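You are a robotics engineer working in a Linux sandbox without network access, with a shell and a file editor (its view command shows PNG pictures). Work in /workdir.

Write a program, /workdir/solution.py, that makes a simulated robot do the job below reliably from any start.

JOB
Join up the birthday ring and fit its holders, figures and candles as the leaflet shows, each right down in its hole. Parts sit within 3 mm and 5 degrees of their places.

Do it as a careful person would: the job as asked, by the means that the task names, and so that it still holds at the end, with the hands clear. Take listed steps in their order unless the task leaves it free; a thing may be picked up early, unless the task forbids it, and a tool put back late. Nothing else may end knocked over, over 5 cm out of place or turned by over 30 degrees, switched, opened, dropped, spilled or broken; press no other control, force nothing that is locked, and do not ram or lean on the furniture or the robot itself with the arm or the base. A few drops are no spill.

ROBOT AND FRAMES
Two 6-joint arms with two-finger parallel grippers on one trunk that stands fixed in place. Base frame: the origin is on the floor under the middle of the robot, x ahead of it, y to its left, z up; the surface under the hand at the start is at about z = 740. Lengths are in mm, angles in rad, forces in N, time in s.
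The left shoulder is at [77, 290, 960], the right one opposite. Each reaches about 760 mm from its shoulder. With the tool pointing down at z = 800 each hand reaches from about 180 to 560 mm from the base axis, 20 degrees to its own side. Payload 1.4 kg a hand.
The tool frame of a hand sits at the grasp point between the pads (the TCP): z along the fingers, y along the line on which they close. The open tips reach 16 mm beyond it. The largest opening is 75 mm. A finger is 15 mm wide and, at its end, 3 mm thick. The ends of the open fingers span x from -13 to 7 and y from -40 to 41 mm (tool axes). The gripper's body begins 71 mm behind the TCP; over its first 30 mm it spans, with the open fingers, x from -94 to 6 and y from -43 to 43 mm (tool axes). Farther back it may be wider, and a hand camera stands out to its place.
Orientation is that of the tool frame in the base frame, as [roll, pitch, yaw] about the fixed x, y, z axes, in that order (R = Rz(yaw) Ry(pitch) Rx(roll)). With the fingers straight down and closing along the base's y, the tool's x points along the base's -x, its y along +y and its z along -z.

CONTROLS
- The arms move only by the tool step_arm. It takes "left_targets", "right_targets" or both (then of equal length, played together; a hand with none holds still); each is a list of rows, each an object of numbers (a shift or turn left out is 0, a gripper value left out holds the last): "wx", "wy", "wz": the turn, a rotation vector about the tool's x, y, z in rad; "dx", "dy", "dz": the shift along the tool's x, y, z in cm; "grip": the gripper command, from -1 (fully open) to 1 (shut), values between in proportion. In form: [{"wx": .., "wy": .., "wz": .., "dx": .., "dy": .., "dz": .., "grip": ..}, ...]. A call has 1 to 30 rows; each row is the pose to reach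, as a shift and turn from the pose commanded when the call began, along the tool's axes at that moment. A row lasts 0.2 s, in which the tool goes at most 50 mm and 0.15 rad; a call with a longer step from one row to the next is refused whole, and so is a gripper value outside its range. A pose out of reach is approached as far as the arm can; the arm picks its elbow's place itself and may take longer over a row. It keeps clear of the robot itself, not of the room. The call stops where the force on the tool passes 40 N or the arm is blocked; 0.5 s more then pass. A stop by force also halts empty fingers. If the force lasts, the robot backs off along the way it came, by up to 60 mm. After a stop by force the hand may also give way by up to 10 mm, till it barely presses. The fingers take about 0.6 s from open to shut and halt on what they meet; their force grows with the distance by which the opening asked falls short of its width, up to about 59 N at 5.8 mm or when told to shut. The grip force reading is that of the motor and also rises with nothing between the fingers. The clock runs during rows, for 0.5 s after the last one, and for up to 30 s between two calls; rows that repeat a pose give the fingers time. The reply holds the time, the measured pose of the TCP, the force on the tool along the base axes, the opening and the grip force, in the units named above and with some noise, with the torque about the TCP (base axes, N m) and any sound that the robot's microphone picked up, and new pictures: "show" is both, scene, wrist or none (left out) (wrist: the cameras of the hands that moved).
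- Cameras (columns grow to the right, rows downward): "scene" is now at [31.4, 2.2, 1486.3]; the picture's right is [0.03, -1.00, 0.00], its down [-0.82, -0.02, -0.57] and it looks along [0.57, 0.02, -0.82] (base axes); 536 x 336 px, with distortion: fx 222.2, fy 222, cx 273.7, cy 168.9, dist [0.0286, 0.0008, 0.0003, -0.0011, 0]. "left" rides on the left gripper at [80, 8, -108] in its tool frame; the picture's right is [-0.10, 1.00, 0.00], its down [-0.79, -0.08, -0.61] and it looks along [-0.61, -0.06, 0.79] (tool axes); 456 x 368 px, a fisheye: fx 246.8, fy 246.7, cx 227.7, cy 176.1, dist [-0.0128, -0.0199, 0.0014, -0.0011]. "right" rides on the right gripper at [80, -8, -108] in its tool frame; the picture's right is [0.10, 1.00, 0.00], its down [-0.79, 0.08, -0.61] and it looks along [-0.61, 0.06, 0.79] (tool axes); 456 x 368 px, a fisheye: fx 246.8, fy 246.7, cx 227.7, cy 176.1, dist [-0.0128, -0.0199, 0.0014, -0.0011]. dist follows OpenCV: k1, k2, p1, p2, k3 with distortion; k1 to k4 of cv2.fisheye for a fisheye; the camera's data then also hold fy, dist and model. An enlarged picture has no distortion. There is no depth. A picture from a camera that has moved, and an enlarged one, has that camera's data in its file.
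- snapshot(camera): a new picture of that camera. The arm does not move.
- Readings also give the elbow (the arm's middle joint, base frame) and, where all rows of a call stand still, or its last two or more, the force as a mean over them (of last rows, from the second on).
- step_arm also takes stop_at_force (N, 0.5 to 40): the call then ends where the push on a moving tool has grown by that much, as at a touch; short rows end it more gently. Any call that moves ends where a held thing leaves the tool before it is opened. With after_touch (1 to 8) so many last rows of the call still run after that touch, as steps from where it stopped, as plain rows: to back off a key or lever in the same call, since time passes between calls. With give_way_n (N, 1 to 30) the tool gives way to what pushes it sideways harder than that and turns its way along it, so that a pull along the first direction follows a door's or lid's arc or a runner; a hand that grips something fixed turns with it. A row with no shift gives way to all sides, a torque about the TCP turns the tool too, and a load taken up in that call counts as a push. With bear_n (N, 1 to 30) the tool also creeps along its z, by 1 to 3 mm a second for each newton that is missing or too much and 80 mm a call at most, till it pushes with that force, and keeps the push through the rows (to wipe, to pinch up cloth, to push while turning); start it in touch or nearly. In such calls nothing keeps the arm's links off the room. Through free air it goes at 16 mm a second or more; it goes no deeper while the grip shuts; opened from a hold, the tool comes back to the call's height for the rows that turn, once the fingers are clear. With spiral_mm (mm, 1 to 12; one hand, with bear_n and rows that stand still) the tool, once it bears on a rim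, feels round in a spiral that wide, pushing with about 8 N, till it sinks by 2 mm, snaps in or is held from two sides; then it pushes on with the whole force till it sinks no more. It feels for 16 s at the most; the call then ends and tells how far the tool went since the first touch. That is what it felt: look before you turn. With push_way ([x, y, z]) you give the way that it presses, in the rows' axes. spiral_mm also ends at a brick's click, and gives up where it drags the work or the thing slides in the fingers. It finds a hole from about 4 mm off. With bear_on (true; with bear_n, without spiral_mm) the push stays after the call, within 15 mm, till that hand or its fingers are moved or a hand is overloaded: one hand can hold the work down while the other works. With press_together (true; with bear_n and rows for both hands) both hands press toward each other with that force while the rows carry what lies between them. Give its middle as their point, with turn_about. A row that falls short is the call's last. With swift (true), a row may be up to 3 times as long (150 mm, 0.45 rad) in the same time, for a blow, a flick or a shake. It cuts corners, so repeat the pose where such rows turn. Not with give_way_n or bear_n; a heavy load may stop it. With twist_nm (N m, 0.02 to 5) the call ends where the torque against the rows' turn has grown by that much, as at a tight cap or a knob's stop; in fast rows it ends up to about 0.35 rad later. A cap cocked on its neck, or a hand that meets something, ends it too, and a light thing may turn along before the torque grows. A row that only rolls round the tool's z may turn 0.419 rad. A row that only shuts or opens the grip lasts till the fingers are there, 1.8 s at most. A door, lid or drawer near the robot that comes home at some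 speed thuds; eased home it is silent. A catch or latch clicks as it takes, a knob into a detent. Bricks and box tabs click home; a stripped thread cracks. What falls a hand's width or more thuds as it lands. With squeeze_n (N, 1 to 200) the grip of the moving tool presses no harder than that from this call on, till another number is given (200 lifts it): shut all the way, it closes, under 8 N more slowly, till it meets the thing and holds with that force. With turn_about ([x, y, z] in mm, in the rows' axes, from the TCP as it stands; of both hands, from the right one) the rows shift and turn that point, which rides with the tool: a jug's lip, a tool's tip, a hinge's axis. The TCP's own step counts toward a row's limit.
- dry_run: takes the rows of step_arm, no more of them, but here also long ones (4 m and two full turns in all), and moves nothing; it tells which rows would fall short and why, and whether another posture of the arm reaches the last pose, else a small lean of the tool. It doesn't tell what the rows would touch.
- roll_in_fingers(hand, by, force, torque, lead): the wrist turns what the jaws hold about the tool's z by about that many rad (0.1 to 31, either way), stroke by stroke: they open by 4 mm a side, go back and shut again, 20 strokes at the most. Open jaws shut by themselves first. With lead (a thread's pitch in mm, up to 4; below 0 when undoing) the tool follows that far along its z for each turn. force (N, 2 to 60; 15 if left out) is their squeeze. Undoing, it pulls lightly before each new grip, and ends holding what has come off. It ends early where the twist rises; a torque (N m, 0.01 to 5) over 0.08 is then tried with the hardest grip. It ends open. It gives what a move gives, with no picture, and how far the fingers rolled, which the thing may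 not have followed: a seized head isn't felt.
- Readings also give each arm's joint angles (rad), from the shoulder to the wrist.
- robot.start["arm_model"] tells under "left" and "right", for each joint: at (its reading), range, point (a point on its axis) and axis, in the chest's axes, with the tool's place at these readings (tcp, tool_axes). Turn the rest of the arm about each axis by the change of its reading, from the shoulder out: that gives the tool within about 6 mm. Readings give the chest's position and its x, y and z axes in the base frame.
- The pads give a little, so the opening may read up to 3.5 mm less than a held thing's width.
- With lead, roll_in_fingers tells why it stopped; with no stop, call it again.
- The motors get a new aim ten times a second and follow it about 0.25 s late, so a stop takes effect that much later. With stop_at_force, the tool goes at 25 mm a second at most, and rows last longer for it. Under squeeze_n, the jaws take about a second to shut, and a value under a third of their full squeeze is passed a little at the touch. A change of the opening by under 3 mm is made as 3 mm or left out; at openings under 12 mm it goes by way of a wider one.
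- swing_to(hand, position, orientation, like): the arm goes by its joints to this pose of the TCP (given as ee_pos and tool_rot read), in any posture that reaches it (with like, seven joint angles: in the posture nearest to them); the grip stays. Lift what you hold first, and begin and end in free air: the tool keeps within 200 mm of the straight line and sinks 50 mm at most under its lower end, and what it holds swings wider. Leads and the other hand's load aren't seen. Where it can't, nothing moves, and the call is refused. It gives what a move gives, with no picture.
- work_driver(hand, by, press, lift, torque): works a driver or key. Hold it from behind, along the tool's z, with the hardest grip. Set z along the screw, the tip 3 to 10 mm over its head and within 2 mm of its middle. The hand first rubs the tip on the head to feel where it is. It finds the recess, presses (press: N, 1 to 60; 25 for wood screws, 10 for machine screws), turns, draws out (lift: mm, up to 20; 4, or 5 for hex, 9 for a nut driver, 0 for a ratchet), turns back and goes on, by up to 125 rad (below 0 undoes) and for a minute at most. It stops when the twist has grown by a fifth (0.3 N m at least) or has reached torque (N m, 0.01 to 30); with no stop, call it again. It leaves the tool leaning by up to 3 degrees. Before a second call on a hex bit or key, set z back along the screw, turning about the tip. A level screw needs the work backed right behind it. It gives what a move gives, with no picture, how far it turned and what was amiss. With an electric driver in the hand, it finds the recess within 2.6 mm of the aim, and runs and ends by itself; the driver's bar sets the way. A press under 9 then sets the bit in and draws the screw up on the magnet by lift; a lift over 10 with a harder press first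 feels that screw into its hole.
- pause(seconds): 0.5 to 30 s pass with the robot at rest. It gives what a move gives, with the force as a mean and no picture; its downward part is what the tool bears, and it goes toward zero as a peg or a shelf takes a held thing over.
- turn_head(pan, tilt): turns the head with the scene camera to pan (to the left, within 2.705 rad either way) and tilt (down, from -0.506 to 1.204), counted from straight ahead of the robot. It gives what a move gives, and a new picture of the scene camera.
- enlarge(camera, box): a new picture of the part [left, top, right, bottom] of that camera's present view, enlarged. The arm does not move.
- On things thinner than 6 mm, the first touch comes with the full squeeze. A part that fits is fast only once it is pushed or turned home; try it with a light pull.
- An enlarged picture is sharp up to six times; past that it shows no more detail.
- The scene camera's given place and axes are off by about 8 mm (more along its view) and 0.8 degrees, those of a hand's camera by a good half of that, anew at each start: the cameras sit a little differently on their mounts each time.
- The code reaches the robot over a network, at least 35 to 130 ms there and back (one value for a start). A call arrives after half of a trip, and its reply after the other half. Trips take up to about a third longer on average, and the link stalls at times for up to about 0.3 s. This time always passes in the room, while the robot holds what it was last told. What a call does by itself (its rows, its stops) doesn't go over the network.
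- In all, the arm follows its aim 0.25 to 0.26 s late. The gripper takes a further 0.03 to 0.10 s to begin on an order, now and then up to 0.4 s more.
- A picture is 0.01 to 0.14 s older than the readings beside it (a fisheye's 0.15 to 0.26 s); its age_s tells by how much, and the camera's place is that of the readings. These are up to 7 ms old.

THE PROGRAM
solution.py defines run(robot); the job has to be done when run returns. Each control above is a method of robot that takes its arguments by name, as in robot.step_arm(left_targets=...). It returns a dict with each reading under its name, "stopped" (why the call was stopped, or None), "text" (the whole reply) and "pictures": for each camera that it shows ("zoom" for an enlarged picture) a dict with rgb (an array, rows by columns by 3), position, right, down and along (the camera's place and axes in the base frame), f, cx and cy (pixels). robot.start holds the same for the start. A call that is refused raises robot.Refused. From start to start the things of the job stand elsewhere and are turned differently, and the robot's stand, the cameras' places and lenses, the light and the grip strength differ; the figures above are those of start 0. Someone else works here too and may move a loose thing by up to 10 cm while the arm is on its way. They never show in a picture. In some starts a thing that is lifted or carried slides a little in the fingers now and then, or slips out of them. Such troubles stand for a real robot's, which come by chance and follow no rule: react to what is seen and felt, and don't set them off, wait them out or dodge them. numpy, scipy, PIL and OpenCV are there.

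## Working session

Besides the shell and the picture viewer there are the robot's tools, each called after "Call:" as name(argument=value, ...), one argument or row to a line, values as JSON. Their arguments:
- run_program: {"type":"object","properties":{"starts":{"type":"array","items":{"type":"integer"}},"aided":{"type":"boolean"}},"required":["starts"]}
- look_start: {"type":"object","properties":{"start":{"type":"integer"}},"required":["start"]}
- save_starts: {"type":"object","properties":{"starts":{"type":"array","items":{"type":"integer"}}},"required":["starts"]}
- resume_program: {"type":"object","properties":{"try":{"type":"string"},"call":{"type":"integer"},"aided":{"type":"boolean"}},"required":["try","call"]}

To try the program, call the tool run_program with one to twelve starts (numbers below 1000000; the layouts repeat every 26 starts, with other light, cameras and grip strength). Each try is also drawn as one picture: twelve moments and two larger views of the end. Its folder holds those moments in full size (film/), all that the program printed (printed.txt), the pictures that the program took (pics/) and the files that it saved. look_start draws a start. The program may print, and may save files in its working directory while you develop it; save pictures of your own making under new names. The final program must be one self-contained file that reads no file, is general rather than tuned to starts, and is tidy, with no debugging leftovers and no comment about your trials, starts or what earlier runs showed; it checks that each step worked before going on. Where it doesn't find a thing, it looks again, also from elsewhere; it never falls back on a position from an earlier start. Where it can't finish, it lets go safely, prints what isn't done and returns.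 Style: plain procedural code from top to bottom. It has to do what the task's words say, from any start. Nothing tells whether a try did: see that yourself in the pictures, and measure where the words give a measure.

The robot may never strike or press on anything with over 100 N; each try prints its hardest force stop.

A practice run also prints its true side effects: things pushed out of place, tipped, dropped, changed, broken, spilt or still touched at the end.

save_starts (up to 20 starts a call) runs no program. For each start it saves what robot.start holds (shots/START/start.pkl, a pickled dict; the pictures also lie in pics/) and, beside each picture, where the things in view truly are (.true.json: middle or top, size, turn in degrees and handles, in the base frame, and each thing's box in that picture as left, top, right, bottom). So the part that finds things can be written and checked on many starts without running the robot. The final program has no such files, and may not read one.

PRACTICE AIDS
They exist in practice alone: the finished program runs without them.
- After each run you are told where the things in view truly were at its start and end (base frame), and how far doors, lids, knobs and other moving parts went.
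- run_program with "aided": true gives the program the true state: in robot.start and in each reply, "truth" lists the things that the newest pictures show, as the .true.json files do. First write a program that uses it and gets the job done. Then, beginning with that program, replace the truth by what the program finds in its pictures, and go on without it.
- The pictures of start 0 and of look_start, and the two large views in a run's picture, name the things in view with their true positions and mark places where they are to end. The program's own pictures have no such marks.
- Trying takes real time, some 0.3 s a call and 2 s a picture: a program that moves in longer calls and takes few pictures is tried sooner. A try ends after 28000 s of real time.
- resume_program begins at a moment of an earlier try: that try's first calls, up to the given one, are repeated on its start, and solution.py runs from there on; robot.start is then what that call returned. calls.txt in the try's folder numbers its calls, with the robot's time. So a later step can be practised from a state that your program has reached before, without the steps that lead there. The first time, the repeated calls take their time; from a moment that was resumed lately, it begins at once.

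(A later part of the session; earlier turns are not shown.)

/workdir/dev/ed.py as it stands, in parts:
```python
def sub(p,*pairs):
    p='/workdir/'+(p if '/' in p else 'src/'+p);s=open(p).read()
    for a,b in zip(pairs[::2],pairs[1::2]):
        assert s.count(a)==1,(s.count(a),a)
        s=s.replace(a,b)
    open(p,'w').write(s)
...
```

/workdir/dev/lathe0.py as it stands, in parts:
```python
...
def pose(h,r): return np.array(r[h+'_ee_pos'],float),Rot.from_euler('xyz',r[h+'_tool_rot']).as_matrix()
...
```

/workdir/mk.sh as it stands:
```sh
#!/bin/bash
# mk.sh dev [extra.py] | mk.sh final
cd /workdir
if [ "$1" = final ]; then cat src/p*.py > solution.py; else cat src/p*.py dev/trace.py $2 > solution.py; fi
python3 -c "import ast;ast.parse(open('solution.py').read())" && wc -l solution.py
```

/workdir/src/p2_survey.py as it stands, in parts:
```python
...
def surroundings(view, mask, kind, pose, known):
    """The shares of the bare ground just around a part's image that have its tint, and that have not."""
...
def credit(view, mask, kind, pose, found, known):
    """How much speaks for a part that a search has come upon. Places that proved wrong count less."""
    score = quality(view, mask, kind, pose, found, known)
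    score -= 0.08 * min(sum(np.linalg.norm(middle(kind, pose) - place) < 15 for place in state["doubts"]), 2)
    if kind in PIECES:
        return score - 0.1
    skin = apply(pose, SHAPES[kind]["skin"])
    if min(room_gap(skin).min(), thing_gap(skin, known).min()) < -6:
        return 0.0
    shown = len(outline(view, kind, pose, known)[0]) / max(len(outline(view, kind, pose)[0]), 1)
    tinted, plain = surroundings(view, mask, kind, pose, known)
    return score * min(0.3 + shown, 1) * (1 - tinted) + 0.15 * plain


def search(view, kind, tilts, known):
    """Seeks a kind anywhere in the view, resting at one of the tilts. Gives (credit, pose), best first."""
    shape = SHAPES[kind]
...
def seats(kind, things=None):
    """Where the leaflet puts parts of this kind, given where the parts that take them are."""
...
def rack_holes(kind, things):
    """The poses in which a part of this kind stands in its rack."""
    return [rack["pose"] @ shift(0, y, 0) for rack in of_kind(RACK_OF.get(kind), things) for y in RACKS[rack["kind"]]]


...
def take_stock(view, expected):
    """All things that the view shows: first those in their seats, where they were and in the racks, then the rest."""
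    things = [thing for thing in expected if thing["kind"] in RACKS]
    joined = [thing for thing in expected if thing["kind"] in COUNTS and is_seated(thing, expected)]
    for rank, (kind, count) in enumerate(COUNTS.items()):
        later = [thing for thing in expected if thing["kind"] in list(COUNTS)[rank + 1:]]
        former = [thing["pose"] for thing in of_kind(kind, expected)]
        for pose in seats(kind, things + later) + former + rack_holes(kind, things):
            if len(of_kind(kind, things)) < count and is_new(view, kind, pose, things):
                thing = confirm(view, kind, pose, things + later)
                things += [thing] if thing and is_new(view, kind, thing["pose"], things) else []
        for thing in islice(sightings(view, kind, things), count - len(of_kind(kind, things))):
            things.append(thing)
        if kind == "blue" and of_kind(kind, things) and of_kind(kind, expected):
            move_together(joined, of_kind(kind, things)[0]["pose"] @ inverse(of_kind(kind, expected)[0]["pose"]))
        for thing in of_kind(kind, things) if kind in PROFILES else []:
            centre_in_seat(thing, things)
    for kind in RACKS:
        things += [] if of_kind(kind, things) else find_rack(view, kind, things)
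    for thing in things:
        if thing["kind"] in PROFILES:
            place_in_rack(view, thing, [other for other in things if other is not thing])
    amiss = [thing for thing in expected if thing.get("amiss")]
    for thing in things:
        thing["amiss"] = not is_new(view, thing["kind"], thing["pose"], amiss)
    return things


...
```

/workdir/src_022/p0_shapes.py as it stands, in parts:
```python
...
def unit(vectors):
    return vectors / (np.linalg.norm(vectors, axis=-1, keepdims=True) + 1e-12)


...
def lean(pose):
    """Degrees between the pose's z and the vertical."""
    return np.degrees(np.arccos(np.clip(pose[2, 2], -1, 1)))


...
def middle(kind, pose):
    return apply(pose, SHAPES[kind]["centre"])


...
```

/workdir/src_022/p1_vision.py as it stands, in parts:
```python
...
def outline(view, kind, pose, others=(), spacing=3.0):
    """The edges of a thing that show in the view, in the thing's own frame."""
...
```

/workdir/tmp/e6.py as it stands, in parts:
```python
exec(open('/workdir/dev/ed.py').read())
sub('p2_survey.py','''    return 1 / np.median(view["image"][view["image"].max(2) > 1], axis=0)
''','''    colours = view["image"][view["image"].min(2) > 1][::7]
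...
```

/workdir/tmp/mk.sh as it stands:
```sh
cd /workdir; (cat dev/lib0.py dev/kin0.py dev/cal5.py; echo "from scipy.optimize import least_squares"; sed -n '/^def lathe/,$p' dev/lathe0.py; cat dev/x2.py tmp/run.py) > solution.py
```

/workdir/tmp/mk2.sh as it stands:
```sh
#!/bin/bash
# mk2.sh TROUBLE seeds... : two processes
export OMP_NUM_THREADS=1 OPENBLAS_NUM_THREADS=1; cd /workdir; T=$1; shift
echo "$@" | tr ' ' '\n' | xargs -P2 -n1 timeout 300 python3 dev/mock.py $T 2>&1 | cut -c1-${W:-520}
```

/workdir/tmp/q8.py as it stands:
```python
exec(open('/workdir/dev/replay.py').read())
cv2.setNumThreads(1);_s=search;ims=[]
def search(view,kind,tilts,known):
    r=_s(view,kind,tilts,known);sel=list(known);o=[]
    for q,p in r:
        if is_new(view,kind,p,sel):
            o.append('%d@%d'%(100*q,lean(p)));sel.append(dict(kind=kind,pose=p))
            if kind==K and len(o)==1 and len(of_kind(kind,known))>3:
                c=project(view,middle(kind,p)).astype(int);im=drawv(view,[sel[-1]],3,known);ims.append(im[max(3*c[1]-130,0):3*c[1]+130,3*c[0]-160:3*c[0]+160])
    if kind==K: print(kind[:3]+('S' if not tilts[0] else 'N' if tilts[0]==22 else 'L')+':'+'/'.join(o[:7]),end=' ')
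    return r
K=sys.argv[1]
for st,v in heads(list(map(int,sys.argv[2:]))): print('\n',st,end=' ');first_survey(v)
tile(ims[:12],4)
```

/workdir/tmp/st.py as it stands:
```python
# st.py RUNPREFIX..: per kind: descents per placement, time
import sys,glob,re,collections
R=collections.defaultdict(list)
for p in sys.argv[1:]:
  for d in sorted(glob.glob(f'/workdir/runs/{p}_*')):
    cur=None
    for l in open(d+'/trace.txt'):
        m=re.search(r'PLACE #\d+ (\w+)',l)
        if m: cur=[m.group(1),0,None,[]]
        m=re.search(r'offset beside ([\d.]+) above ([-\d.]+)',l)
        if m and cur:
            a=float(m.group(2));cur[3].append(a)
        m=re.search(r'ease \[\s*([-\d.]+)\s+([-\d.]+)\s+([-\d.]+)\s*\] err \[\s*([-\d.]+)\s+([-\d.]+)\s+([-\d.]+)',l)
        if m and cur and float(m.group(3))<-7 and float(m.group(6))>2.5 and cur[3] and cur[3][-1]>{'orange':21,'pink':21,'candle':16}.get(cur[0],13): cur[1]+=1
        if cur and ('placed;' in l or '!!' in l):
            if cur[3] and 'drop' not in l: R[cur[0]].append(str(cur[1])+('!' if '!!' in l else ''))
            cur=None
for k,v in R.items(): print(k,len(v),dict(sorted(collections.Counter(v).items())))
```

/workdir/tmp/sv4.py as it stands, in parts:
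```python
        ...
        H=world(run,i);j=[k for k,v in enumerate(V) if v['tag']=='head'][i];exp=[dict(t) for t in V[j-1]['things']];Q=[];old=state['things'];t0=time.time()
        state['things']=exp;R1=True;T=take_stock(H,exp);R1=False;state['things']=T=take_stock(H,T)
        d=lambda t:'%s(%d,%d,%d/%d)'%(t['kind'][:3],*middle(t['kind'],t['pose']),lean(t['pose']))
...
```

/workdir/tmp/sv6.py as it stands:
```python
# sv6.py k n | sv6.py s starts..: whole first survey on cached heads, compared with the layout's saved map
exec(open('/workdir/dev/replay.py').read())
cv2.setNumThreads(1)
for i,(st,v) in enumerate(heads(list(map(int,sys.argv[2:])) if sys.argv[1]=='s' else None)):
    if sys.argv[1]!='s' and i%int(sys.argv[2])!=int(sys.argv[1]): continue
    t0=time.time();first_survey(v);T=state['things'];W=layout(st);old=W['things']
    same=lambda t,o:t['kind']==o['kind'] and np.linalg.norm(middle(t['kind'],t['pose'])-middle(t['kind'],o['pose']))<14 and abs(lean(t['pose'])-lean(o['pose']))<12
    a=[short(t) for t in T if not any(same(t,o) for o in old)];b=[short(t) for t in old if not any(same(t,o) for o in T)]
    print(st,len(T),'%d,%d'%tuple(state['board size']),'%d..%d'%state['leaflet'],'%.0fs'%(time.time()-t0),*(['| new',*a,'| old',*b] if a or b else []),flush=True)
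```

View /workdir/tmp/a.png

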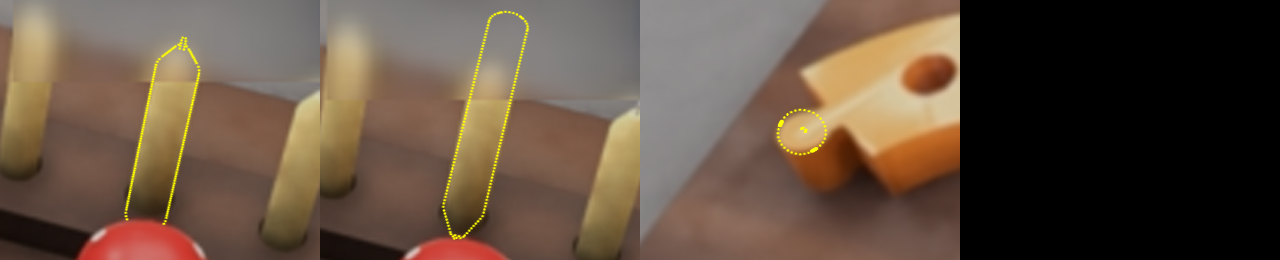

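```bash
cd /workdir; cat > tmp/e7.py <<'E'
exec(open('/workdir/dev/ed.py').read())
sub('p2_survey.py','''    shown = len(outline(view, kind, pose, known)[0]) / max(len(outline(view, kind, pose)[0]), 1)
    tinted, plain = surroundings(view, mask, kind, pose, known)
    return score * min(0.3 + shown, 1) * (1 - tinted) + 0.15 * plain
''','''    shown = len(outline(view, kind, pose, known)[0]) / max(len(outline(view, kind, pose)[0]), 1)
    if kind == "candle":
        # Seen end on, a candle looks like any round thing.
        shown *= min(2 * np.linalg.norm(np.cross(pose[:3, 2], unit(middle(kind, pose) - view["pose"][:3, 3]))), 1)
    tinted, plain = surroundings(view, mask, kind, pose, known)
    return score * min(0.3 + shown, 1) * (1 - tinted) + 0.15 * plain - 0.08 * (lean(pose) > 160)
''')
E
python3 tmp/e7.py; (OMP_NUM_THREADS=1 python3 tmp/q8.py candle 10 22 23 17 21 > tmp/o1.txt 2>&1 &  (OMP_NUM_THREADS=1 python3 tmp/sv6.py s 6 10 17 21 22 23) > tmp/o2.txt 2>&1; wait); cat tmp/o1.txt; echo; cut -c1-200 tmp/o2.txt
```

```text
 10 canS:92@1/91@2/91@1/90@1/87@3/74@0 canS:74@0 canL:62@88 canN:83@17/59@53 
 17 canS:99@1/95@1/94@1/94@1/81@1/66@3 canS:81@1/66@3 canL:64@93 canN:74@18/69@22 
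 21 canS:91@0/89@2/79@2/74@4/70@3 canS:79@2/74@4/70@3 canL:59@87 canN:90@11/69@47/67@20 
 22 canS:99@2/96@2/90@2/78@0/70@2/67@2/55@2 canS:78@0/70@2/67@2/55@2 canL:59@81 canN:85@14/70@43/63@45/63@30 
 23 canS:96@1/96@1/88@1/76@3/76@1/69@4 canS:76@3/76@1/69@4 canL:64@90 canN:81@17/77@20/57@52 
6 20 322,778 -240..215 46s
10 20 321,781 -245..200 54s
17 20 322,780 -250..190 48s
21 20 322,779 -240..200 59s | new can(490,576,794/132) | old can(485,9,792/0)
22 20 322,781 -140..300 42s
23 20 320,790 -240..200 44s
```

```bash
cd /workdir; cat > tmp/e8.py <<'E'
exec(open('/workdir/dev/ed.py').read())
sub('p2_survey.py','''seats(kind, things + later) + former + rack_holes(kind, things):''','''seats(kind, things + later) + rack_holes(kind, things) + former:''',
'''first those in their seats, where they were and in the racks, then the rest."""''','''first those in their seats, in the racks and where they were, then the rest."""''')
sub('tmp/sv4.py',"state['things']=exp;","state['things']=exp;")
E
python3 tmp/e8.py; (OMP_NUM_THREADS=1 python3 tmp/sv4.py 021_start58 021_start44 021_start47 > tmp/o1.txt 2>&1 &  (OMP_NUM_THREADS=1 python3 tmp/sv6.py s 21 0 14; OMP_NUM_THREADS=1 python3 tmp/sv4.py 021_start38 021_start63 021_start43) > tmp/o2.txt 2>&1; wait); cut -c1-200 tmp/o1.txt tmp/o2.txt
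```

```text
58 2 20 firS:86@0 | new | old 11s
58 3 20 canS: canS: canL:67@75 canN:95@37/65@44 | new can(447,274,804/37) | old can(465,292,765/98) 32s
58 4 20 canS: canS: canL:73@86 canN:82@55 | new can(555,271,746/96) | old can(252,293,810/0) 31s
58 5 20 canS: canS: canL:81@88 canN:87@56 | new can(550,258,749/88) | old can(552,259,748/87) 31s
44 1 20 holS:59@1 holS:59@1 holL: holN:56@25 | new | old 52s
44 2 19 peaS: peaS: peaL: peaN: | new | old 26s
44 3 20 peaS:63@2 peaS:63@2 peaL:110@110 peaN:92@28 | new pea(248,160,761/110) | old pea(239,156,781/0) 19s
44 4 20 peaS:66@1 peaS:66@1 peaL:109@77 peaN:73@24 | new pea(326,29,768/77) | old pea(328,31,781/0) 20s
47 2 20 holS: holS: holL:71@65 holN: | new | old 32s
47 3 20 toaS: toaS: toaL:100@115 toaN:66@10 | new | old 22s
47 5 20 canS: canS: canL:114@89 canN:93@47/84@52 | new | old 32s
0 20 320,781 -210..240 32s
14 20 320,780 -250..190 50s
21 20 322,779 -240..200 64s
38 1 20 holS: holS: holL: holN:73@33 | new hol(422,100,776/33) | old 40s
63 2 19 peaS: peaS: peaL: peaN: | new | old 41s
63 3 20 peaS:65@1 peaS:65@1 peaL:106@74 peaN:78@60 | new pea(324,16,780/74) | old pea(330,11,781/0) 23s
63 4 20 canS: canS: canL:105@91 canN:102@30 | new | old 28s
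43 1 20 oraS:88@11 | new | old 16s
43 2 20 holS:101@1 | new | old 10s
43 3 20 peaS:59@2 peaS:59@2 peaL:108@106 peaN:72@23 | new | old 28s
```

```bash
cd /workdir; W=200 tmp/mk2.sh 1 11 5; ./mk.sh dev; rm -rf src_023; cp -r src src_023
```

```text
11 OK 24s | The ring is complete. / t 1010.8000000000759 calls 611 | {'moved holder': 1, 'slide holder': 1, 'slide candle': 1}
5 OK 39s | the left arm was stopped: the thing left the tool / the pink slipped out of the fingers / the left arm was stopped: the thing left the tool / the holder slipped out of the fingers / the lef
2283 solution.py
```

Call:
run_program(
  starts=[48,49,50,54,57,61,68,89],
)

```text
start 48: the program ran to its end; ended at 984 s after 567 calls; force stops 0; side effects: none; picture: runs/024_start48/film.png
truly, at the start (base frame, mm): blue ring piece middle [430.0, 255.0, 758.0], turned -90.0 degrees; orange ring piece middle [483.0, 561.0, 758.0], turned 109.0 degrees; pink ring piece middle [293.0, 549.0, 758.0], turned -36.0 degrees; candle holder middle [336.0, 47.0, 760.0], turned -162.0 degrees; birthday candle middle [485.0, 90.0, 792.0], turned -90.0 degrees; candle holder middle [322.0, -28.0, 760.0], turned 83.0 degrees; birthday candle middle [485.0, 50.0, 792.0], turned -90.0 degrees; candle holder middle [367.0, -101.0, 760.0], turned -141.0 degrees; birthday candle middle [485.0, 10.0, 792.0], turned -90.0 degrees; candle holder middle [265.0, 37.0, 760.0], turned 83.0 degrees; birthday candle middle [485.0, -30.0, 792.0], turned -90.0 degrees; candle holder middle [267.0, -10.0, 760.0], turned -90.0 degrees; birthday candle middle [485.0, -70.0, 792.0], turned -90.0 degrees; candle holder middle [267.0, -85.0, 760.0], turned -90.0 degrees; birthday candle middle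 [485.0, -110.0, 792.0], turned -90.0 degrees; toadstool figure middle [410.0, -10.0, 777.0], turned -90.0 degrees
truly, at the end (base frame, mm): blue ring piece middle [433.0, 255.0, 758.0], turned -90.0 degrees; orange ring piece middle [327.0, 314.0, 758.0], turned 30.0 degrees; pink ring piece middle [327.0, 193.0, 758.0], turned 150.0 degrees; candle holder middle [378.0, 342.0, 768.0], turned -103.0 degrees; birthday candle middle [378.0, 342.0, 810.0], turned -54.0 degrees; candle holder middle [277.0, 284.0, 768.0], turned 101.0 degrees; birthday candle middle [432.0, 312.0, 810.0], turned -17.0 degrees; candle holder middle [278.0, 222.0, 768.0], turned -150.0 degrees; birthday candle middle [278.0, 284.0, 810.0], turned -78.0 degrees; candle holder middle [379.0, 165.0, 768.0], turned 122.0 degrees; birthday candle middle [433.0, 196.0, 810.0], turned -42.0 degrees; candle holder middle [431.0, 312.0, 768.0], turned -19.0 degrees; birthday candle middle [379.0, 165.0, 810.0], turned -91.0 degrees; candle holder middle [432.0, 196.0, 768.0], turned -33.0 degrees; birthday candle middle [277.0, 222.0, 810.0], turned -42.0 degrees; toadstool figure middle [452.0, 255.0, 785.0], turned -54.0 degrees
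The ring is complete.
t 983.3 calls 567

start 49: the program ran to its end; ended at 1111 s after 651 calls; force stops 0; side effects: none; picture: runs/024_start49/film.png
truly, at the start (base frame, mm): blue ring piece middle [480.0, 155.0, 758.0], turned -90.0 degrees; orange ring piece middle [562.0, 477.0, 758.0], turned -75.0 degrees; pink ring piece middle [372.0, 458.0, 758.0], turned 111.0 degrees; candle holder middle [385.0, -35.0, 760.0], turned -90.0 degrees; birthday candle middle [535.0, -10.0, 792.0], turned -90.0 degrees; candle holder middle [406.0, -84.0, 760.0], turned -81.0 degrees; birthday candle middle [535.0, -50.0, 792.0], turned -90.0 degrees; candle holder middle [391.0, -175.0, 760.0], turned 57.0 degrees; birthday candle middle [535.0, -90.0, 792.0], turned -90.0 degrees; candle holder middle [322.0, -50.0, 760.0], turned 131.0 degrees; birthday candle middle [535.0, -130.0, 792.0], turned -90.0 degrees; candle holder middle [336.0, -125.0, 760.0], turned -85.0 degrees; birthday candle middle [535.0, -170.0, 792.0], turned -90.0 degrees; candle holder middle [336.0, -207.0, 760.0], turned 20.0 degrees; birthday candle middle [535.0, -210.0, 792.0], turned -90.0 degrees; toadstool figure middle [460.0, -110.0, 777.0], turned -90.0 degrees
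truly, at the end (base frame, mm): blue ring piece middle [483.0, 154.0, 758.0], turned -92.0 degrees; orange ring piece middle [379.0, 219.0, 758.0], turned 28.0 degrees; pink ring piece middle [375.0, 96.0, 758.0], turned 148.0 degrees; candle holder middle [432.0, 244.0, 768.0], turned -53.0 degrees; birthday candle middle [484.0, 212.0, 810.0], turned -78.0 degrees; candle holder middle [329.0, 190.0, 768.0], turned -53.0 degrees; birthday candle middle [432.0, 244.0, 810.0], turned -77.0 degrees; candle holder middle [425.0, 67.0, 768.0], turned 69.0 degrees; birthday candle middle [326.0, 128.0, 810.0], turned -54.0 degrees; candle holder middle [484.0, 212.0, 768.0], turned 165.0 degrees; birthday candle middle [424.0, 68.0, 810.0], turned -54.0 degrees; candle holder middle [480.0, 96.0, 768.0], turned -42.0 degrees; birthday candle middle [329.0, 190.0, 810.0], turned -42.0 degrees; candle holder middle [326.0, 128.0, 768.0], turned 70.0 degrees; birthday candle middle [481.0, 96.0, 810.0], turned -54.0 degrees; toadstool figure middle [503.0, 153.0, 785.0], turned -54.0 degrees
The ring is complete.
t 1110.8 calls 651

start 50: the program ran to its end; ended at 908 s after 512 calls; force stops 0; side effects: none; picture: runs/024_start50/film.png
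truly, at the start (base frame, mm): blue ring piece middle [480.0, 305.0, 758.0], turned -90.0 degrees; orange ring piece middle [577.0, 640.0, 758.0], turned 85.0 degrees; pink ring piece middle [345.0, 643.0, 758.0], turned 82.0 degrees; candle holder middle [370.0, 91.0, 760.0], turned -120.0 degrees; birthday candle middle [535.0, 140.0, 792.0], turned -90.0 degrees; candle holder middle [374.0, 18.0, 760.0], turned 63.0 degrees; birthday candle middle [535.0, 100.0, 792.0], turned -90.0 degrees; candle holder middle [407.0, -33.0, 760.0], turned 100.0 degrees; birthday candle middle [535.0, 60.0, 792.0], turned -90.0 degrees; candle holder middle [317.0, 115.0, 760.0], turned -90.0 degrees; birthday candle middle [535.0, 20.0, 792.0], turned -90.0 degrees; candle holder middle [317.0, 40.0, 760.0], turned -90.0 degrees; birthday candle middle [535.0, -20.0, 792.0], turned -90.0 degrees; candle holder middle [330.0, -83.0, 760.0], turned -17.0 degrees; birthday candle middle [535.0, -60.0, 792.0], turned -90.0 degrees; toadstool figure middle [460.0, 40.0, 777.0], turned -90.0 degrees
truly, at the end (base frame, mm): blue ring piece middle [483.0, 303.0, 758.0], turned -92.0 degrees; orange ring piece middle [380.0, 367.0, 758.0], turned 28.0 degrees; pink ring piece middle [377.0, 245.0, 758.0], turned 148.0 degrees; candle holder middle [432.0, 394.0, 768.0], turned -73.0 degrees; birthday candle middle [484.0, 361.0, 810.0], turned -5.0 degrees; candle holder middle [481.0, 246.0, 768.0], turned 100.0 degrees; birthday candle middle [432.0, 394.0, 810.0], turned -66.0 degrees; candle holder middle [329.0, 277.0, 768.0], turned 146.0 degrees; birthday candle middle [481.0, 246.0, 810.0], turned -90.0 degrees; candle holder middle [330.0, 339.0, 768.0], turned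 -56.0 degrees; birthday candle middle [330.0, 339.0, 810.0], turned -41.0 degrees; candle holder middle [484.0, 361.0, 768.0], turned -32.0 degrees; birthday candle middle [427.0, 216.0, 810.0], turned -78.0 degrees; candle holder middle [427.0, 216.0, 768.0], turned 28.0 degrees; birthday candle middle [329.0, 277.0, 810.0], turned -91.0 degrees; toadstool figure middle [503.0, 303.0, 785.0], turned -53.0 degrees
The ring is complete.
t 906.6 calls 512

start 54: the program ran to its end; ended at 1268 s after 732 calls; force stops 0; side effects: none; picture: runs/024_start54/film.png
truly, at the start (base frame, mm): blue ring piece middle [480.0, 255.0, 758.0], turned -90.0 degrees; orange ring piece middle [563.0, 593.0, 758.0], turned -104.0 degrees; pink ring piece middle [318.0, 555.0, 758.0], turned -88.0 degrees; candle holder middle [385.0, 65.0, 760.0], turned -90.0 degrees; birthday candle middle [535.0, 90.0, 792.0], turned -90.0 degrees; candle holder middle [407.0, -8.0, 760.0], turned -3.0 degrees; birthday candle middle [535.0, 50.0, 792.0], turned -90.0 degrees; candle holder middle [412.0, -62.0, 760.0], turned 99.0 degrees; birthday candle middle [535.0, 10.0, 792.0], turned -90.0 degrees; candle holder middle [317.0, 65.0, 760.0], turned -90.0 degrees; birthday candle middle [535.0, -30.0, 792.0], turned -90.0 degrees; candle holder middle [348.0, 2.0, 760.0], turned -156.0 degrees; birthday candle middle [535.0, -70.0, 792.0], turned -90.0 degrees; candle holder middle [334.0, -80.0, 760.0], turned 24.0 degrees; birthday candle middle [535.0, -110.0, 792.0], turned -90.0 degrees; toadstool figure middle [460.0, -10.0, 777.0], turned -90.0 degrees
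truly, at the end (base frame, mm): blue ring piece middle [482.0, 253.0, 758.0], turned -89.0 degrees; orange ring piece middle [376.0, 313.0, 758.0], turned 31.0 degrees; pink ring piece middle [377.0, 190.0, 758.0], turned 151.0 degrees; candle holder middle [480.0, 310.0, 768.0], turned -55.0 degrees; birthday candle middle [481.0, 310.0, 810.0], turned -90.0 degrees; candle holder middle [429.0, 163.0, 768.0], turned 42.0 degrees; birthday candle middle [427.0, 341.0, 810.0], turned -66.0 degrees; candle holder middle [328.0, 220.0, 768.0], turned 115.0 degrees; birthday candle middle [481.0, 195.0, 810.0], turned -77.0 degrees; candle holder middle [481.0, 195.0, 768.0], turned -66.0 degrees; birthday candle middle [327.0, 282.0, 810.0], turned -88.0 degrees; candle holder middle [427.0, 341.0, 768.0], turned -100.0 degrees; birthday candle middle [429.0, 163.0, 810.0], turned -67.0 degrees; candle holder middle [327.0, 282.0, 768.0], turned 66.0 degrees; birthday candle middle [328.0, 220.0, 810.0], turned -54.0 degrees; toadstool figure middle [501.0, 253.0, 785.0], turned -54.0 degrees
Trying again: the orange did not go into its place
Trying again: the orange did not go into its place
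The ring is complete.
t 1267.1 calls 732

start 57: the program ran to its end; ended at 950 s after 557 calls; force stops 0; side effects: none; picture: runs/024_start57/film.png
truly, at the start (base frame, mm): blue ring piece middle [430.0, 205.0, 758.0], turned -90.0 degrees; orange ring piece middle [504.0, 549.0, 758.0], turned 14.0 degrees; pink ring piece middle [270.0, 541.0, 758.0], turned 68.0 degrees; candle holder middle [335.0, 15.0, 760.0], turned -90.0 degrees; birthday candle middle [485.0, 40.0, 792.0], turned -90.0 degrees; candle holder middle [335.0, -60.0, 760.0], turned -90.0 degrees; birthday candle middle [485.0, 0.0, 792.0], turned -90.0 degrees; candle holder middle [335.0, -135.0, 760.0], turned -90.0 degrees; birthday candle middle [485.0, -40.0, 792.0], turned -90.0 degrees; candle holder middle [267.0, 15.0, 760.0], turned -90.0 degrees; birthday candle middle [485.0, -80.0, 792.0], turned -90.0 degrees; candle holder middle [267.0, -60.0, 760.0], turned -90.0 degrees; birthday candle middle [485.0, -120.0, 792.0], turned -90.0 degrees; candle holder middle [267.0, -135.0, 760.0], turned -90.0 degrees; birthday candle middle [485.0, -160.0, 792.0], turned -90.0 degrees; toadstool figure middle [410.0, -60.0, 777.0], turned -90.0 degrees
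truly, at the end (base frame, mm): blue ring piece middle [430.0, 206.0, 758.0], turned -91.0 degrees; orange ring piece middle [326.0, 268.0, 758.0], turned 29.0 degrees; pink ring piece middle [324.0, 146.0, 758.0], turned 150.0 degrees; candle holder middle [377.0, 295.0, 768.0], turned -44.0 degrees; birthday candle middle [377.0, 295.0, 810.0], turned -55.0 degrees; candle holder middle [276.0, 238.0, 768.0], turned -54.0 degrees; birthday candle middle [430.0, 264.0, 810.0], turned -30.0 degrees; candle holder middle [276.0, 177.0, 768.0], turned -83.0 degrees; birthday candle middle [429.0, 148.0, 810.0], turned -90.0 degrees; candle holder middle [429.0, 148.0, 768.0], turned -65.0 degrees; birthday candle middle [277.0, 238.0, 810.0], turned -66.0 degrees; candle holder middle [430.0, 264.0, 768.0], turned -33.0 degrees; birthday candle middle [276.0, 177.0, 810.0], turned -54.0 degrees; candle holder middle [375.0, 118.0, 768.0], turned -52.0 degrees; birthday candle middle [375.0, 118.0, 810.0], turned -42.0 degrees; toadstool figure middle [450.0, 205.0, 785.0], turned -54.0 degrees
The ring is complete.
t 949.0 calls 557

start 61: the program ran to its end; ended at 1053 s after 591 calls; force stops 0; side effects: none; picture: runs/024_start61/film.png
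truly, at the start (base frame, mm): blue ring piece middle [480.0, 205.0, 758.0], turned -90.0 degrees; orange ring piece middle [592.0, 453.0, 759.0], turned -91.0 degrees; pink ring piece middle [358.0, 539.0, 758.0], turned 131.0 degrees; candle holder middle [385.0, 15.0, 760.0], turned -90.0 degrees; birthday candle middle [535.0, 40.0, 792.0], turned -90.0 degrees; candle holder middle [364.0, -68.0, 760.0], turned 153.0 degrees; birthday candle middle [535.0, 0.0, 792.0], turned -90.0 degrees; candle holder middle [368.0, -143.0, 760.0], turned -120.0 degrees; birthday candle middle [535.0, -40.0, 792.0], turned -90.0 degrees; candle holder middle [317.0, 15.0, 760.0], turned -90.0 degrees; birthday candle middle [535.0, -80.0, 792.0], turned -90.0 degrees; candle holder middle [306.0, -66.0, 760.0], turned 136.0 degrees; birthday candle middle [535.0, -120.0, 792.0], turned -90.0 degrees; candle holder middle [370.0, -204.0, 752.0], turned -2.0 degrees; birthday candle middle [535.0, -160.0, 792.0], turned -90.0 degrees; toadstool figure middle [460.0, -60.0, 777.0], turned -90.0 degrees
truly, at the end (base frame, mm): blue ring piece middle [483.0, 204.0, 758.0], turned -90.0 degrees; orange ring piece middle [377.0, 265.0, 758.0], turned 30.0 degrees; pink ring piece middle [377.0, 143.0, 758.0], turned 150.0 degrees; candle holder middle [482.0, 145.0, 768.0], turned -80.0 degrees; birthday candle middle [482.0, 261.0, 810.0], turned -78.0 degrees; candle holder middle [328.0, 235.0, 768.0], turned -173.0 degrees; birthday candle middle [429.0, 293.0, 810.0], turned -67.0 degrees; candle holder middle [428.0, 115.0, 768.0], turned -88.0 degrees; birthday candle middle [482.0, 145.0, 810.0], turned -77.0 degrees; candle holder middle [482.0, 261.0, 768.0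], turned -44.0 degrees; birthday candle middle [328.0, 235.0, 810.0], turned -73.0 degrees; candle holder middle [429.0, 293.0, 768.0], turned -158.0 degrees; birthday candle middle [328.0, 173.0, 810.0], turned -54.0 degrees; candle holder middle [328.0, 173.0, 768.0], turned 44.0 degrees; birthday candle middle [428.0, 116.0, 810.0], turned -54.0 degrees; toadstool figure middle [502.0, 203.0, 785.0], turned -66.0 degrees
The ring is complete.
t 1051.6 calls 591

start 68: the program ran to its end; ended at 1022 s after 609 calls; force stops 0; side effects: none; picture: runs/024_start68/film.png
truly, at the start (base frame, mm): blue ring piece middle [451.0, 204.0, 758.0], turned 1.0 degrees; orange ring piece middle [516.0, 658.0, 758.0], turned -60.0 degrees; pink ring piece middle [356.0, 644.0, 758.0], turned -89.0 degrees; candle holder middle [335.0, 115.0, 760.0], turned -90.0 degrees; birthday candle middle [485.0, 140.0, 792.0], turned -90.0 degrees; candle holder middle [350.0, 47.0, 760.0], turned -37.0 degrees; birthday candle middle [485.0, 100.0, 792.0], turned -90.0 degrees; candle holder middle [304.0, -101.0, 752.0], turned -1.0 degrees; birthday candle middle [485.0, 60.0, 792.0], turned -90.0 degrees; candle holder middle [285.0, 101.0, 760.0], turned -139.0 degrees; birthday candle middle [485.0, 20.0, 792.0], turned -90.0 degrees; candle holder middle [267.0, 40.0, 760.0], turned -90.0 degrees; birthday candle middle [485.0, -20.0, 792.0], turned -90.0 degrees; candle holder middle [267.0, -35.0, 760.0], turned -90.0 degrees; birthday candle middle [485.0, -60.0, 792.0], turned -90.0 degrees; toadstool figure middle [410.0, 40.0, 777.0], turned -90.0 degrees
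truly, at the end (base frame, mm): blue ring piece middle [431.0, 336.0, 758.0], turned -59.0 degrees; orange ring piece middle [310.0, 334.0, 758.0], turned 61.0 degrees; pink ring piece middle [372.0, 230.0, 758.0], turned -179.0 degrees; candle holder middle [400.0, 386.0, 768.0], turned -44.0 degrees; birthday candle middle [339.0, 384.0, 810.0], turned -54.0 degrees; candle holder middle [314.0, 230.0, 768.0], turned 12.0 degrees; birthday candle middle [401.0, 386.0, 810.0], turned -6.0 degrees; candle holder middle [282.0, 283.0, 768.0], turned 55.0 degrees; birthday candle middle [460.0, 285.0, 810.0], turned -17.0 degrees; candle holder middle [430.0, 231.0, 768.0], turned -101.0 degrees; birthday candle middle [283.0, 283.0, 810.0], turned -54.0 degrees; candle holder middle [460.0, 286.0, 768.0], turned -43.0 degrees; birthday candle middle [430.0, 231.0, 810.0], turned -42.0 degrees; candle holder middle [339.0, 384.0, 768.0], turned -11.0 degrees; birthday candle middle [315.0, 230.0, 810.0], turned -67.0 degrees; toadstool figure middle [448.0, 346.0, 785.0], turned -54.0 degrees
The ring is complete.
t 1020.9 calls 609

start 89: the program ran to its end; ended at 1027 s after 604 calls; force stops 0; side effects: none; picture: runs/024_start89/film.png
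truly, at the start (base frame, mm): blue ring piece middle [355.0, 109.0, 758.0], turned -170.0 degrees; orange ring piece middle [563.0, 547.0, 758.0], turned -133.0 degrees; pink ring piece middle [316.0, 551.0, 758.0], turned 137.0 degrees; candle holder middle [400.0, -14.0, 760.0], turned -15.0 degrees; birthday candle middle [535.0, 40.0, 792.0], turned -90.0 degrees; candle holder middle [385.0, -60.0, 760.0], turned -90.0 degrees; birthday candle middle [535.0, 0.0, 792.0], turned -90.0 degrees; candle holder middle [404.0, -133.0, 760.0], turned 175.0 degrees; birthday candle middle [535.0, -40.0, 792.0], turned -90.0 degrees; candle holder middle [345.0, 7.0, 760.0], turned -26.0 degrees; birthday candle middle [535.0, -80.0, 792.0], turned -90.0 degrees; candle holder middle [317.0, -60.0, 760.0], turned -90.0 degrees; birthday candle middle [535.0, -120.0, 792.0], turned -90.0 degrees; candle holder middle [332.0, -166.0, 760.0], turned 161.0 degrees; birthday candle middle [535.0, -160.0, 792.0], turned -90.0 degrees; toadstool figure middle [460.0, -60.0, 777.0], turned -90.0 degrees
truly, at the end (base frame, mm): blue ring piece middle [481.0, 178.0, 758.0], turned -120.0 degrees; orange ring piece middle [420.0, 284.0, 758.0], turned 0.0 degrees; pink ring piece middle [359.0, 178.0, 758.0], turned 120.0 degrees; candle holder middle [363.0, 283.0, 768.0], turned 24.0 degrees; birthday candle middle [478.0, 283.0, 810.0], turned -78.0 degrees; candle holder middle [452.0, 129.0, 768.0], turned -65.0 degrees; birthday candle middle [510.0, 229.0, 810.0], turned -78.0 degrees; candle holder middle [390.0, 129.0, 768.0], turned -162.0 degrees; birthday candle middle [363.0, 283.0, 810.0], turned -78.0 degrees; candle holder middle [478.0, 282.0, 768.0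], turned 24.0 degrees; birthday candle middle [390.0, 129.0, 810.0], turned -66.0 degrees; candle holder middle [509.0, 229.0, 768.0], turned -35.0 degrees; birthday candle middle [332.0, 229.0, 810.0], turned -54.0 degrees; candle holder middle [332.0, 229.0, 768.0], turned -129.0 degrees; birthday candle middle [452.0, 129.0, 810.0], turned -54.0 degrees; toadstool figure middle [499.0, 168.0, 785.0], turned -66.0 degrees
The ring is complete.
t 1026.3 calls 604
```

```bash
cd /workdir; python3 tmp/st.py 024; awk '/PLACE.*orange/{f=1} f{print} /!!/{if(f) exit}' runs/024_start54/trace.txt | cut -c1-170 | head -60
```

```text
orange 10 {'0': 5, '0!': 2, '1': 1, '2': 1, '3': 1}
pink 8 {'0': 5, '1': 1, '2': 1, '3': 1}
holder 48 {'0': 46, '1': 1, '2': 1}
toadstool 8 {'0': 7, '1': 1}
fir 8 {'0': 8}
pear 8 {'0': 8}
candle 48 {'0': 44, '1': 2, '2': 2}
  95.8 PLACE #42 orange [347. 499. 748.] tilt 34 [real 230 cpu 32]
 101.8   travel to [365. 411. 784.] err [0.5 0.8 0.1]
 101.8    #45 see orange f=456 found 0.85 d [-0.1 -0.1  0.3 -0.5 -0.7 -1.6] sd [0.1 0.  0.1 0.1 0.  0.1]
 106.1   ease [-0.4 -0.2 -2.7] err [0.1 0.2 0.6] F [0.0, -0.1, -0.5]
 106.1    #47 see orange f=449 found 0.86 d [-0. -0.  0.  0. -0.  0.] sd [0.1 0.  0.1 0.1 0.  0.1]
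 109.9   ease [-0.1 -0.2 -7.6] err [0.7 0.2 0.4] F [0.9, 1.0, -1.3]
 113.3   ease [ 0.   0.  -6.2] err [2.1 0.8 2.6] F [0.4, -1.0, -0.3]
 116.5   ease [-2.1 -0.8 -5.6] err [4.7 1.7 5.1] F [-1.1, -0.2, 2.1]
 122.4   ease [ 0.1 -0.2 29.6] err [-0.7 -0.3 -0.8] F [0.2, -0.1, 1.0]
 122.4    #54 see orange f=456 found 0.84 d [-0.1  1.2  0.  -1.3  0.3  0. ] sd [0.1 0.1 0.  0.1 0.  0.1]
 122.4   placed; done: False off [292.24   0.  ] lean 0.0
 122.4 PICK #54 orange left [354. 502. 748.] tilt 0 cost 4.7  [real 331 cpu 34]
 130.8   travel to [441. 479. 796.] err [ 0.7 -0.2  0.1]
 130.8    #57 see orange f=324 found 0.88 d [-0.3 -0.3 -0.2 -4.1 -2.2 -0.7] sd [0.2 0.2 0.1 0.1 0.1 0.3]
 134.6   ease [ -5.2  -2.2 -27.5] err [0.6 0.6 0.3] F [2.1, 1.0, -0.4]
 134.6    #59 see orange f=308 found 0.91 d [0.3 0.4 0.  0.6 0.2 0.7] sd [0.2 0.2 0.1 0.1 0.1 0.3]
 140.4   ease [ 0.7 -0.1 23.1] err [-0.1  1.1 -2.9] F [0.8, 0.0, -1.4]
 140.4   picked 48.2
 140.4 PLACE #61 orange [411. 259. 748.] tilt 0 [real 364 cpu 35]
 153.0   travel to [324. 281. 805.] err [-3.4 -1.3 -1.6]
 153.0    #65 see blue f=619 found 0.86 d [-0.1 -0.6 -0.7  7.4  0.9 -0. ] sd [0.1 0.1 0.1 0.2 0.1 0.2]
 153.0    #66 see orange f=310 found 0.85 d [-0.4 -0.1 -1.7 -1.2 -3.4 -0.5] sd [0.2 0.2 0.1 0.1 0.1 0.3]
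 153.0   offset beside 12.74 above 35.34 [-10.2  -6.8  30.7 -12.   -4.2  35.3] tilt 1.7 chord 13.54
 157.1   ease [ 11.    4.1 -10.7] err [-0.8 -0.2  0.3] F [0.3, 0.2, -1.0]
 157.1    #68 see blue f=337 found 0.93 d [ 0.5 -0.   0.5 -1.7  0.9  1.4] sd [0.1 0.1 0.1 0.1 0.1 0.2]
 157.1    #69 see orange f=276 found 0.88 d [ 0.8  0.6 -0.  -0.2  0.2 -0.9] sd [0.2 0.1 0.1 0.1 0.1 0.2]
 157.1   offset beside 2.07 above 22.89 [ 1.7 -1.2 22.   0.7  0.  22.9] tilt 0.7 chord 1.12
 160.8   ease [-1.2  0.1  1. ] err [-0.9 -0.1  0.5] F [0.1, -0.6, -0.6]
 160.8    #71 see blue f=338 found 0.94 d [-0.1  0.1 -0.  -0.2 -0.4  0.1] sd [0.1 0.1 0.1 0.1 0.1 0.2]
 160.8    #72 see orange f=275 found 0.88 d [-0.  0. -0. -0.  0.  0.] sd [0.2 0.1 0.1 0.1 0.1 0.2]
 160.8   offset beside 1.19 above 24.36 [-1.   0.6 24.3 -0.7  0.2 24.4] tilt 0.1 chord 2.64
 164.5   ease [ 0.8 -0.2 -0.4] err [-0.7  0.2  0.4] F [1.0, -0.7, -0.6]
 164.5    #74 see blue f=342 found 0.93 d [ 0.  -0.1  0.1  0.3  0.6  0.3] sd [0.1 0.1 0.1 0.1 0.1 0.2]
 164.5    #75 see orange f=275 found 0.89 d [ 0.   0.  -0.  -0.  -0.  -0.1] sd [0.2 0.1 0.1 0.1 0.1 0.2]
 164.5   offset beside 0.95 above 24.33 [-0.9 -0.3 23.5 -0.9 -0.2 24.3] tilt 0.3 chord 2.66
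 169.2   ease [  0.9   0.2 -10.2] err [ 0.1 -0.2 -0.2] F [0.4, -0.1, -0.9]
 169.2    #77 see blue f=358 found 0.92 d [-0.  -0.1 -0.4  0.4 -0.7 -0.5] sd [0.1 0.1 0.1 0.2 0.1 0.2]
 169.2    #78 see orange f=275 found 0.90 d [-0. -0.  0.  0. -0.  0.] sd [0.2 0.1 0.1 0.1 0.1 0.2]
 169.2   offset beside 1.44 above 14.51 [-1.   1.1 14.5 -0.  -0.2 14.5] tilt 0.1 chord 0.67
 173.8   ease [  0.4   0.1 -16. ] err [-0.4  0.4  2.7] F [-1.2, 0.3, 0.8]
 173.8    #80 see blue f=667 found 0.81 d [-0.3  0.2 -0.6  1.4 -0.8 -1.5] sd [0.1 0.1 0.1 0.3 0.2 0.2]
 173.8    #81 see orange f=275 found 0.90 d [ 0.3 -0.  -0.   0.   0.1 -0.1] sd [0.2 0.1 0.1 0.1 0.1 0.2]
 173.8   offset beside 3.43 above 3.88 [-2.9  1.9  3.9 -1.7  0.3  2.1] tilt 0.9 chord 1.71
 178.7   ease [ 2.1 -0.1 -5.6] err [-1.5  0.8  5.2] F [-0.9, -1.1, 5.3]
 178.7    #83 see blue f=667 found 0.81 d [-0.  -0.  -0.1  0.8  0.5 -0.1] sd [0.1 0.1 0.1 0.3 0.2 0.2]
 178.7    #84 see orange f=275 found 0.91 d [ 0.5  0.  -0.  -0.   0.1 -0.2] sd [0.2 0.1 0.  0.1 0.1 0.2]
 178.7   offset beside 3.31 above 2.83 [-3.   1.3  2.8 -2.2  0.2  1.6] tilt 1.4 chord 2.27
 183.3   ease [ 2.4  0.  -6.9] err [-2.1  0.4  6.7] F [-0.8, -1.7, 6.2]
 183.3    #86 see blue f=662 found 0.82 d [ 0.  -0.1 -0.1  0.2  0.2 -0. ] sd [0.1 0.1 0.1 0.3 0.2 0.2]
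 183.3    #87 see orange f=275 found 0.90 d [ 0.6 -0.1  0.   0.   0.2 -0. ] sd [0.2 0.1 0.1 0.1 0.1 0.2]
 183.3   offset beside 3.32 above 2.98 [-3.   1.4  3.  -2.1  0.2  1.6] tilt 1.4 chord 2.14
 187.8   ease [ 2.3  0.  -8.4] err [-2.1  0.4  8.2] F [-0.8, -1.8, 9.6]
 187.8    #89 see blue f=669 found 0.80 d [ 0.1 -0.  -0.   0.1  0.4  0.2] sd [0.1 0.1 0.1 0.3 0.2 0.2]
 187.8    #90 see orange f=273 found 0.91 d [ 0.7 -0.   0.   0.   0.2 -0. ] sd [0.2 0.1 0.1 0.1 0.1 0.2]
 187.8   offset beside 3.11 above 2.46 [-2.8  1.2  2.5 -2.   0.1  1.4] tilt 1.4 chord 2.05
 192.9   ease [ 2.2  0.1 -3.6] err [-2.3  0.9  4. ] F [-1.6, -1.7, 3.7]
 192.9 !! Trying again: the orange did not go into its place
```

```bash
cd /workdir; cat tmp/vw.py | cut -c1-220; grep -n -E "PICK|PLACE|placed|!!|CAL|mount" runs/024_start54/trace.txt | head -36 | cut -c1-190
```

```text
# vw.py RUN ncols scale n1 n2 ... : hand views (by call number) with fits drawn
exec(open('/workdir/dev/mod.py').read())
def views(run): 
    V=pickle.load(open(f'/workdir/runs/{run}/trace.pkl','rb'))[1]
    for v in V: v['image']=cv2.imdecode(v['jpg'],1).astype(np.float32)
    return V
if __name__=='__main__':
    V=views(sys.argv[1]);ims=[];want=[]
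    for a in sys.argv[4:]: want+=list(range(int(a.split('-')[0]),int(a.split('-')[-1])+1))
    for v in V:
        if v['n'] not in want: continue
        if v['tag']=='head': im=drawv(v,v['things'])
        else:
            im=np.ascontiguousarray(np.clip(v['image'],0,255).astype(np.uint8)[...,::-1])
            for f in v['fits']:
                w=dict(v,pose=f['cam'],gripper=f['gripper']);P=outline(w,f['kind'],f['pose'],f['others'],5)[0]
                for u in project(w,apply(f['pose'],P)): cv2.circle(im,tuple((u*16).astype(int)),10,(0,255,0) if f['found']>.55 else (0,0,255),-1,cv2.LINE_AA,4)
        cv2.putText(im,f"#{v['n']} "+' '.join('%s %.2f'%(f['kind'][:3],f['found']) for f in v.get('fits',[])[:4]),(3,14),0,.45,(255,255,255),1);ims.append(im)
    tile(ims,int(sys.argv[2]),sc=float(sys.argv[3]))
3:  49.1 mount left 0.95 [-0.1   0.2  -0.34 -2.14  4.49 -0.71]
5:  56.5 mount left 0.96 [-0.12  0.19 -0.25 -2.19  4.62 -0.53]
7:  64.8 mount left 0.96 [-0.12  0.19 -0.25 -2.19  4.62 -0.53]
8:  64.8 CAL left [ 0.4  -1.17 -0.2  -0.08 -1.38  0.01  0.1   0.19  0.36  0.72  2.56 -1.24  0.4 ]
9:  64.8 PICK #30 orange left [491. 615. 748.] tilt 34 cost 11.4 rest [real 172 cpu 29]
20:  95.8 PLACE #42 orange [347. 499. 748.] tilt 34 [real 230 cpu 32]
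30: 122.4   placed; done: False off [292.24   0.  ] lean 0.0
31: 122.4 PICK #54 orange left [354. 502. 748.] tilt 0 cost 4.7  [real 331 cpu 34]
38: 140.4 PLACE #61 orange [411. 259. 748.] tilt 0 [real 364 cpu 35]
76: 192.9 !! Trying again: the orange did not go into its place
77: 193.9 PLACE #92 orange [412. 260. 748.] tilt 2 [real 627 cpu 42]
115: 238.7 !! Trying again: the orange did not go into its place
116: 239.7 PLACE #122 orange [347. 499. 748.] tilt 5 [real 893 cpu 48]
126: 272.8   placed; done: False off [285.1   0. ] lean 0.0
128: 280.2 PICK #152 orange left [346. 497. 748.] tilt 20 cost 5.9  [real 1043 cpu 60]
135: 310.5 PLACE #159 orange [411. 258. 748.] tilt 20 [real 1091 cpu 60]
219: 403.2   placed; done: True off [2.24 0.  ] lean 0.0
220: 403.2 PICK #226 pink left [245. 557. 748.] tilt 5 cost 1.8  [real 1483 cpu 66]
226: 425.0   NOT PICKED 74.9
227: 425.0 PICK #234 pink left [317. 564. 748.] tilt 5 cost 1.9  [real 1519 cpu 68]
234: 443.1 PLACE #242 pink [411. 258. 748.] tilt 5 [real 1555 cpu 68]
289: 496.1   placed; done: True off [0.97 0.  ] lean 0.0
290: 496.1 PICK #289 holder left [388.  69. 748.] tilt 5 cost 0.7  [real 1767 cpu 72]
297: 514.2 PLACE #297 holder [479. 317. 756.] tilt 5 [real 1804 cpu 72]
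317: 540.1   placed; done: True off [0. 0.] lean 0.0
318: 540.1 PICK #315 holder left [351.   5. 748.] tilt 5 cost 0.7  [real 1910 cpu 75]
325: 558.0 PLACE #322 holder [425. 347. 757.] tilt 4 [real 1953 cpu 75]
349: 587.9   placed; done: True off [0. 0.] lean 0.0
350: 587.9 PICK #343 holder left [320.  68. 748.] tilt 5 cost 0.7  [real 2056 cpu 77]
357: 604.3 PLACE #350 holder [482. 201. 756.] tilt 5 [real 2085 cpu 78]
377: 628.9   placed; done: True off [0. 0.] lean 0.0
378: 628.9 PICK #368 holder left [338. -77. 748.] tilt 9 cost 0.7  [real 2173 cpu 79]
385: 646.5 PLACE #375 holder [326. 286. 757.] tilt 9 [real 2203 cpu 79]
405: 671.2   placed; done: True off [0. 0.] lean 0.0
406: 671.2 PICK #393 holder left [410.  -4. 748.] tilt 5 cost 0.8  [real 2284 cpu 81]
415: 693.5 PLACE #402 holder [429. 168. 755.] tilt 5 [real 2336 cpu 82]
```

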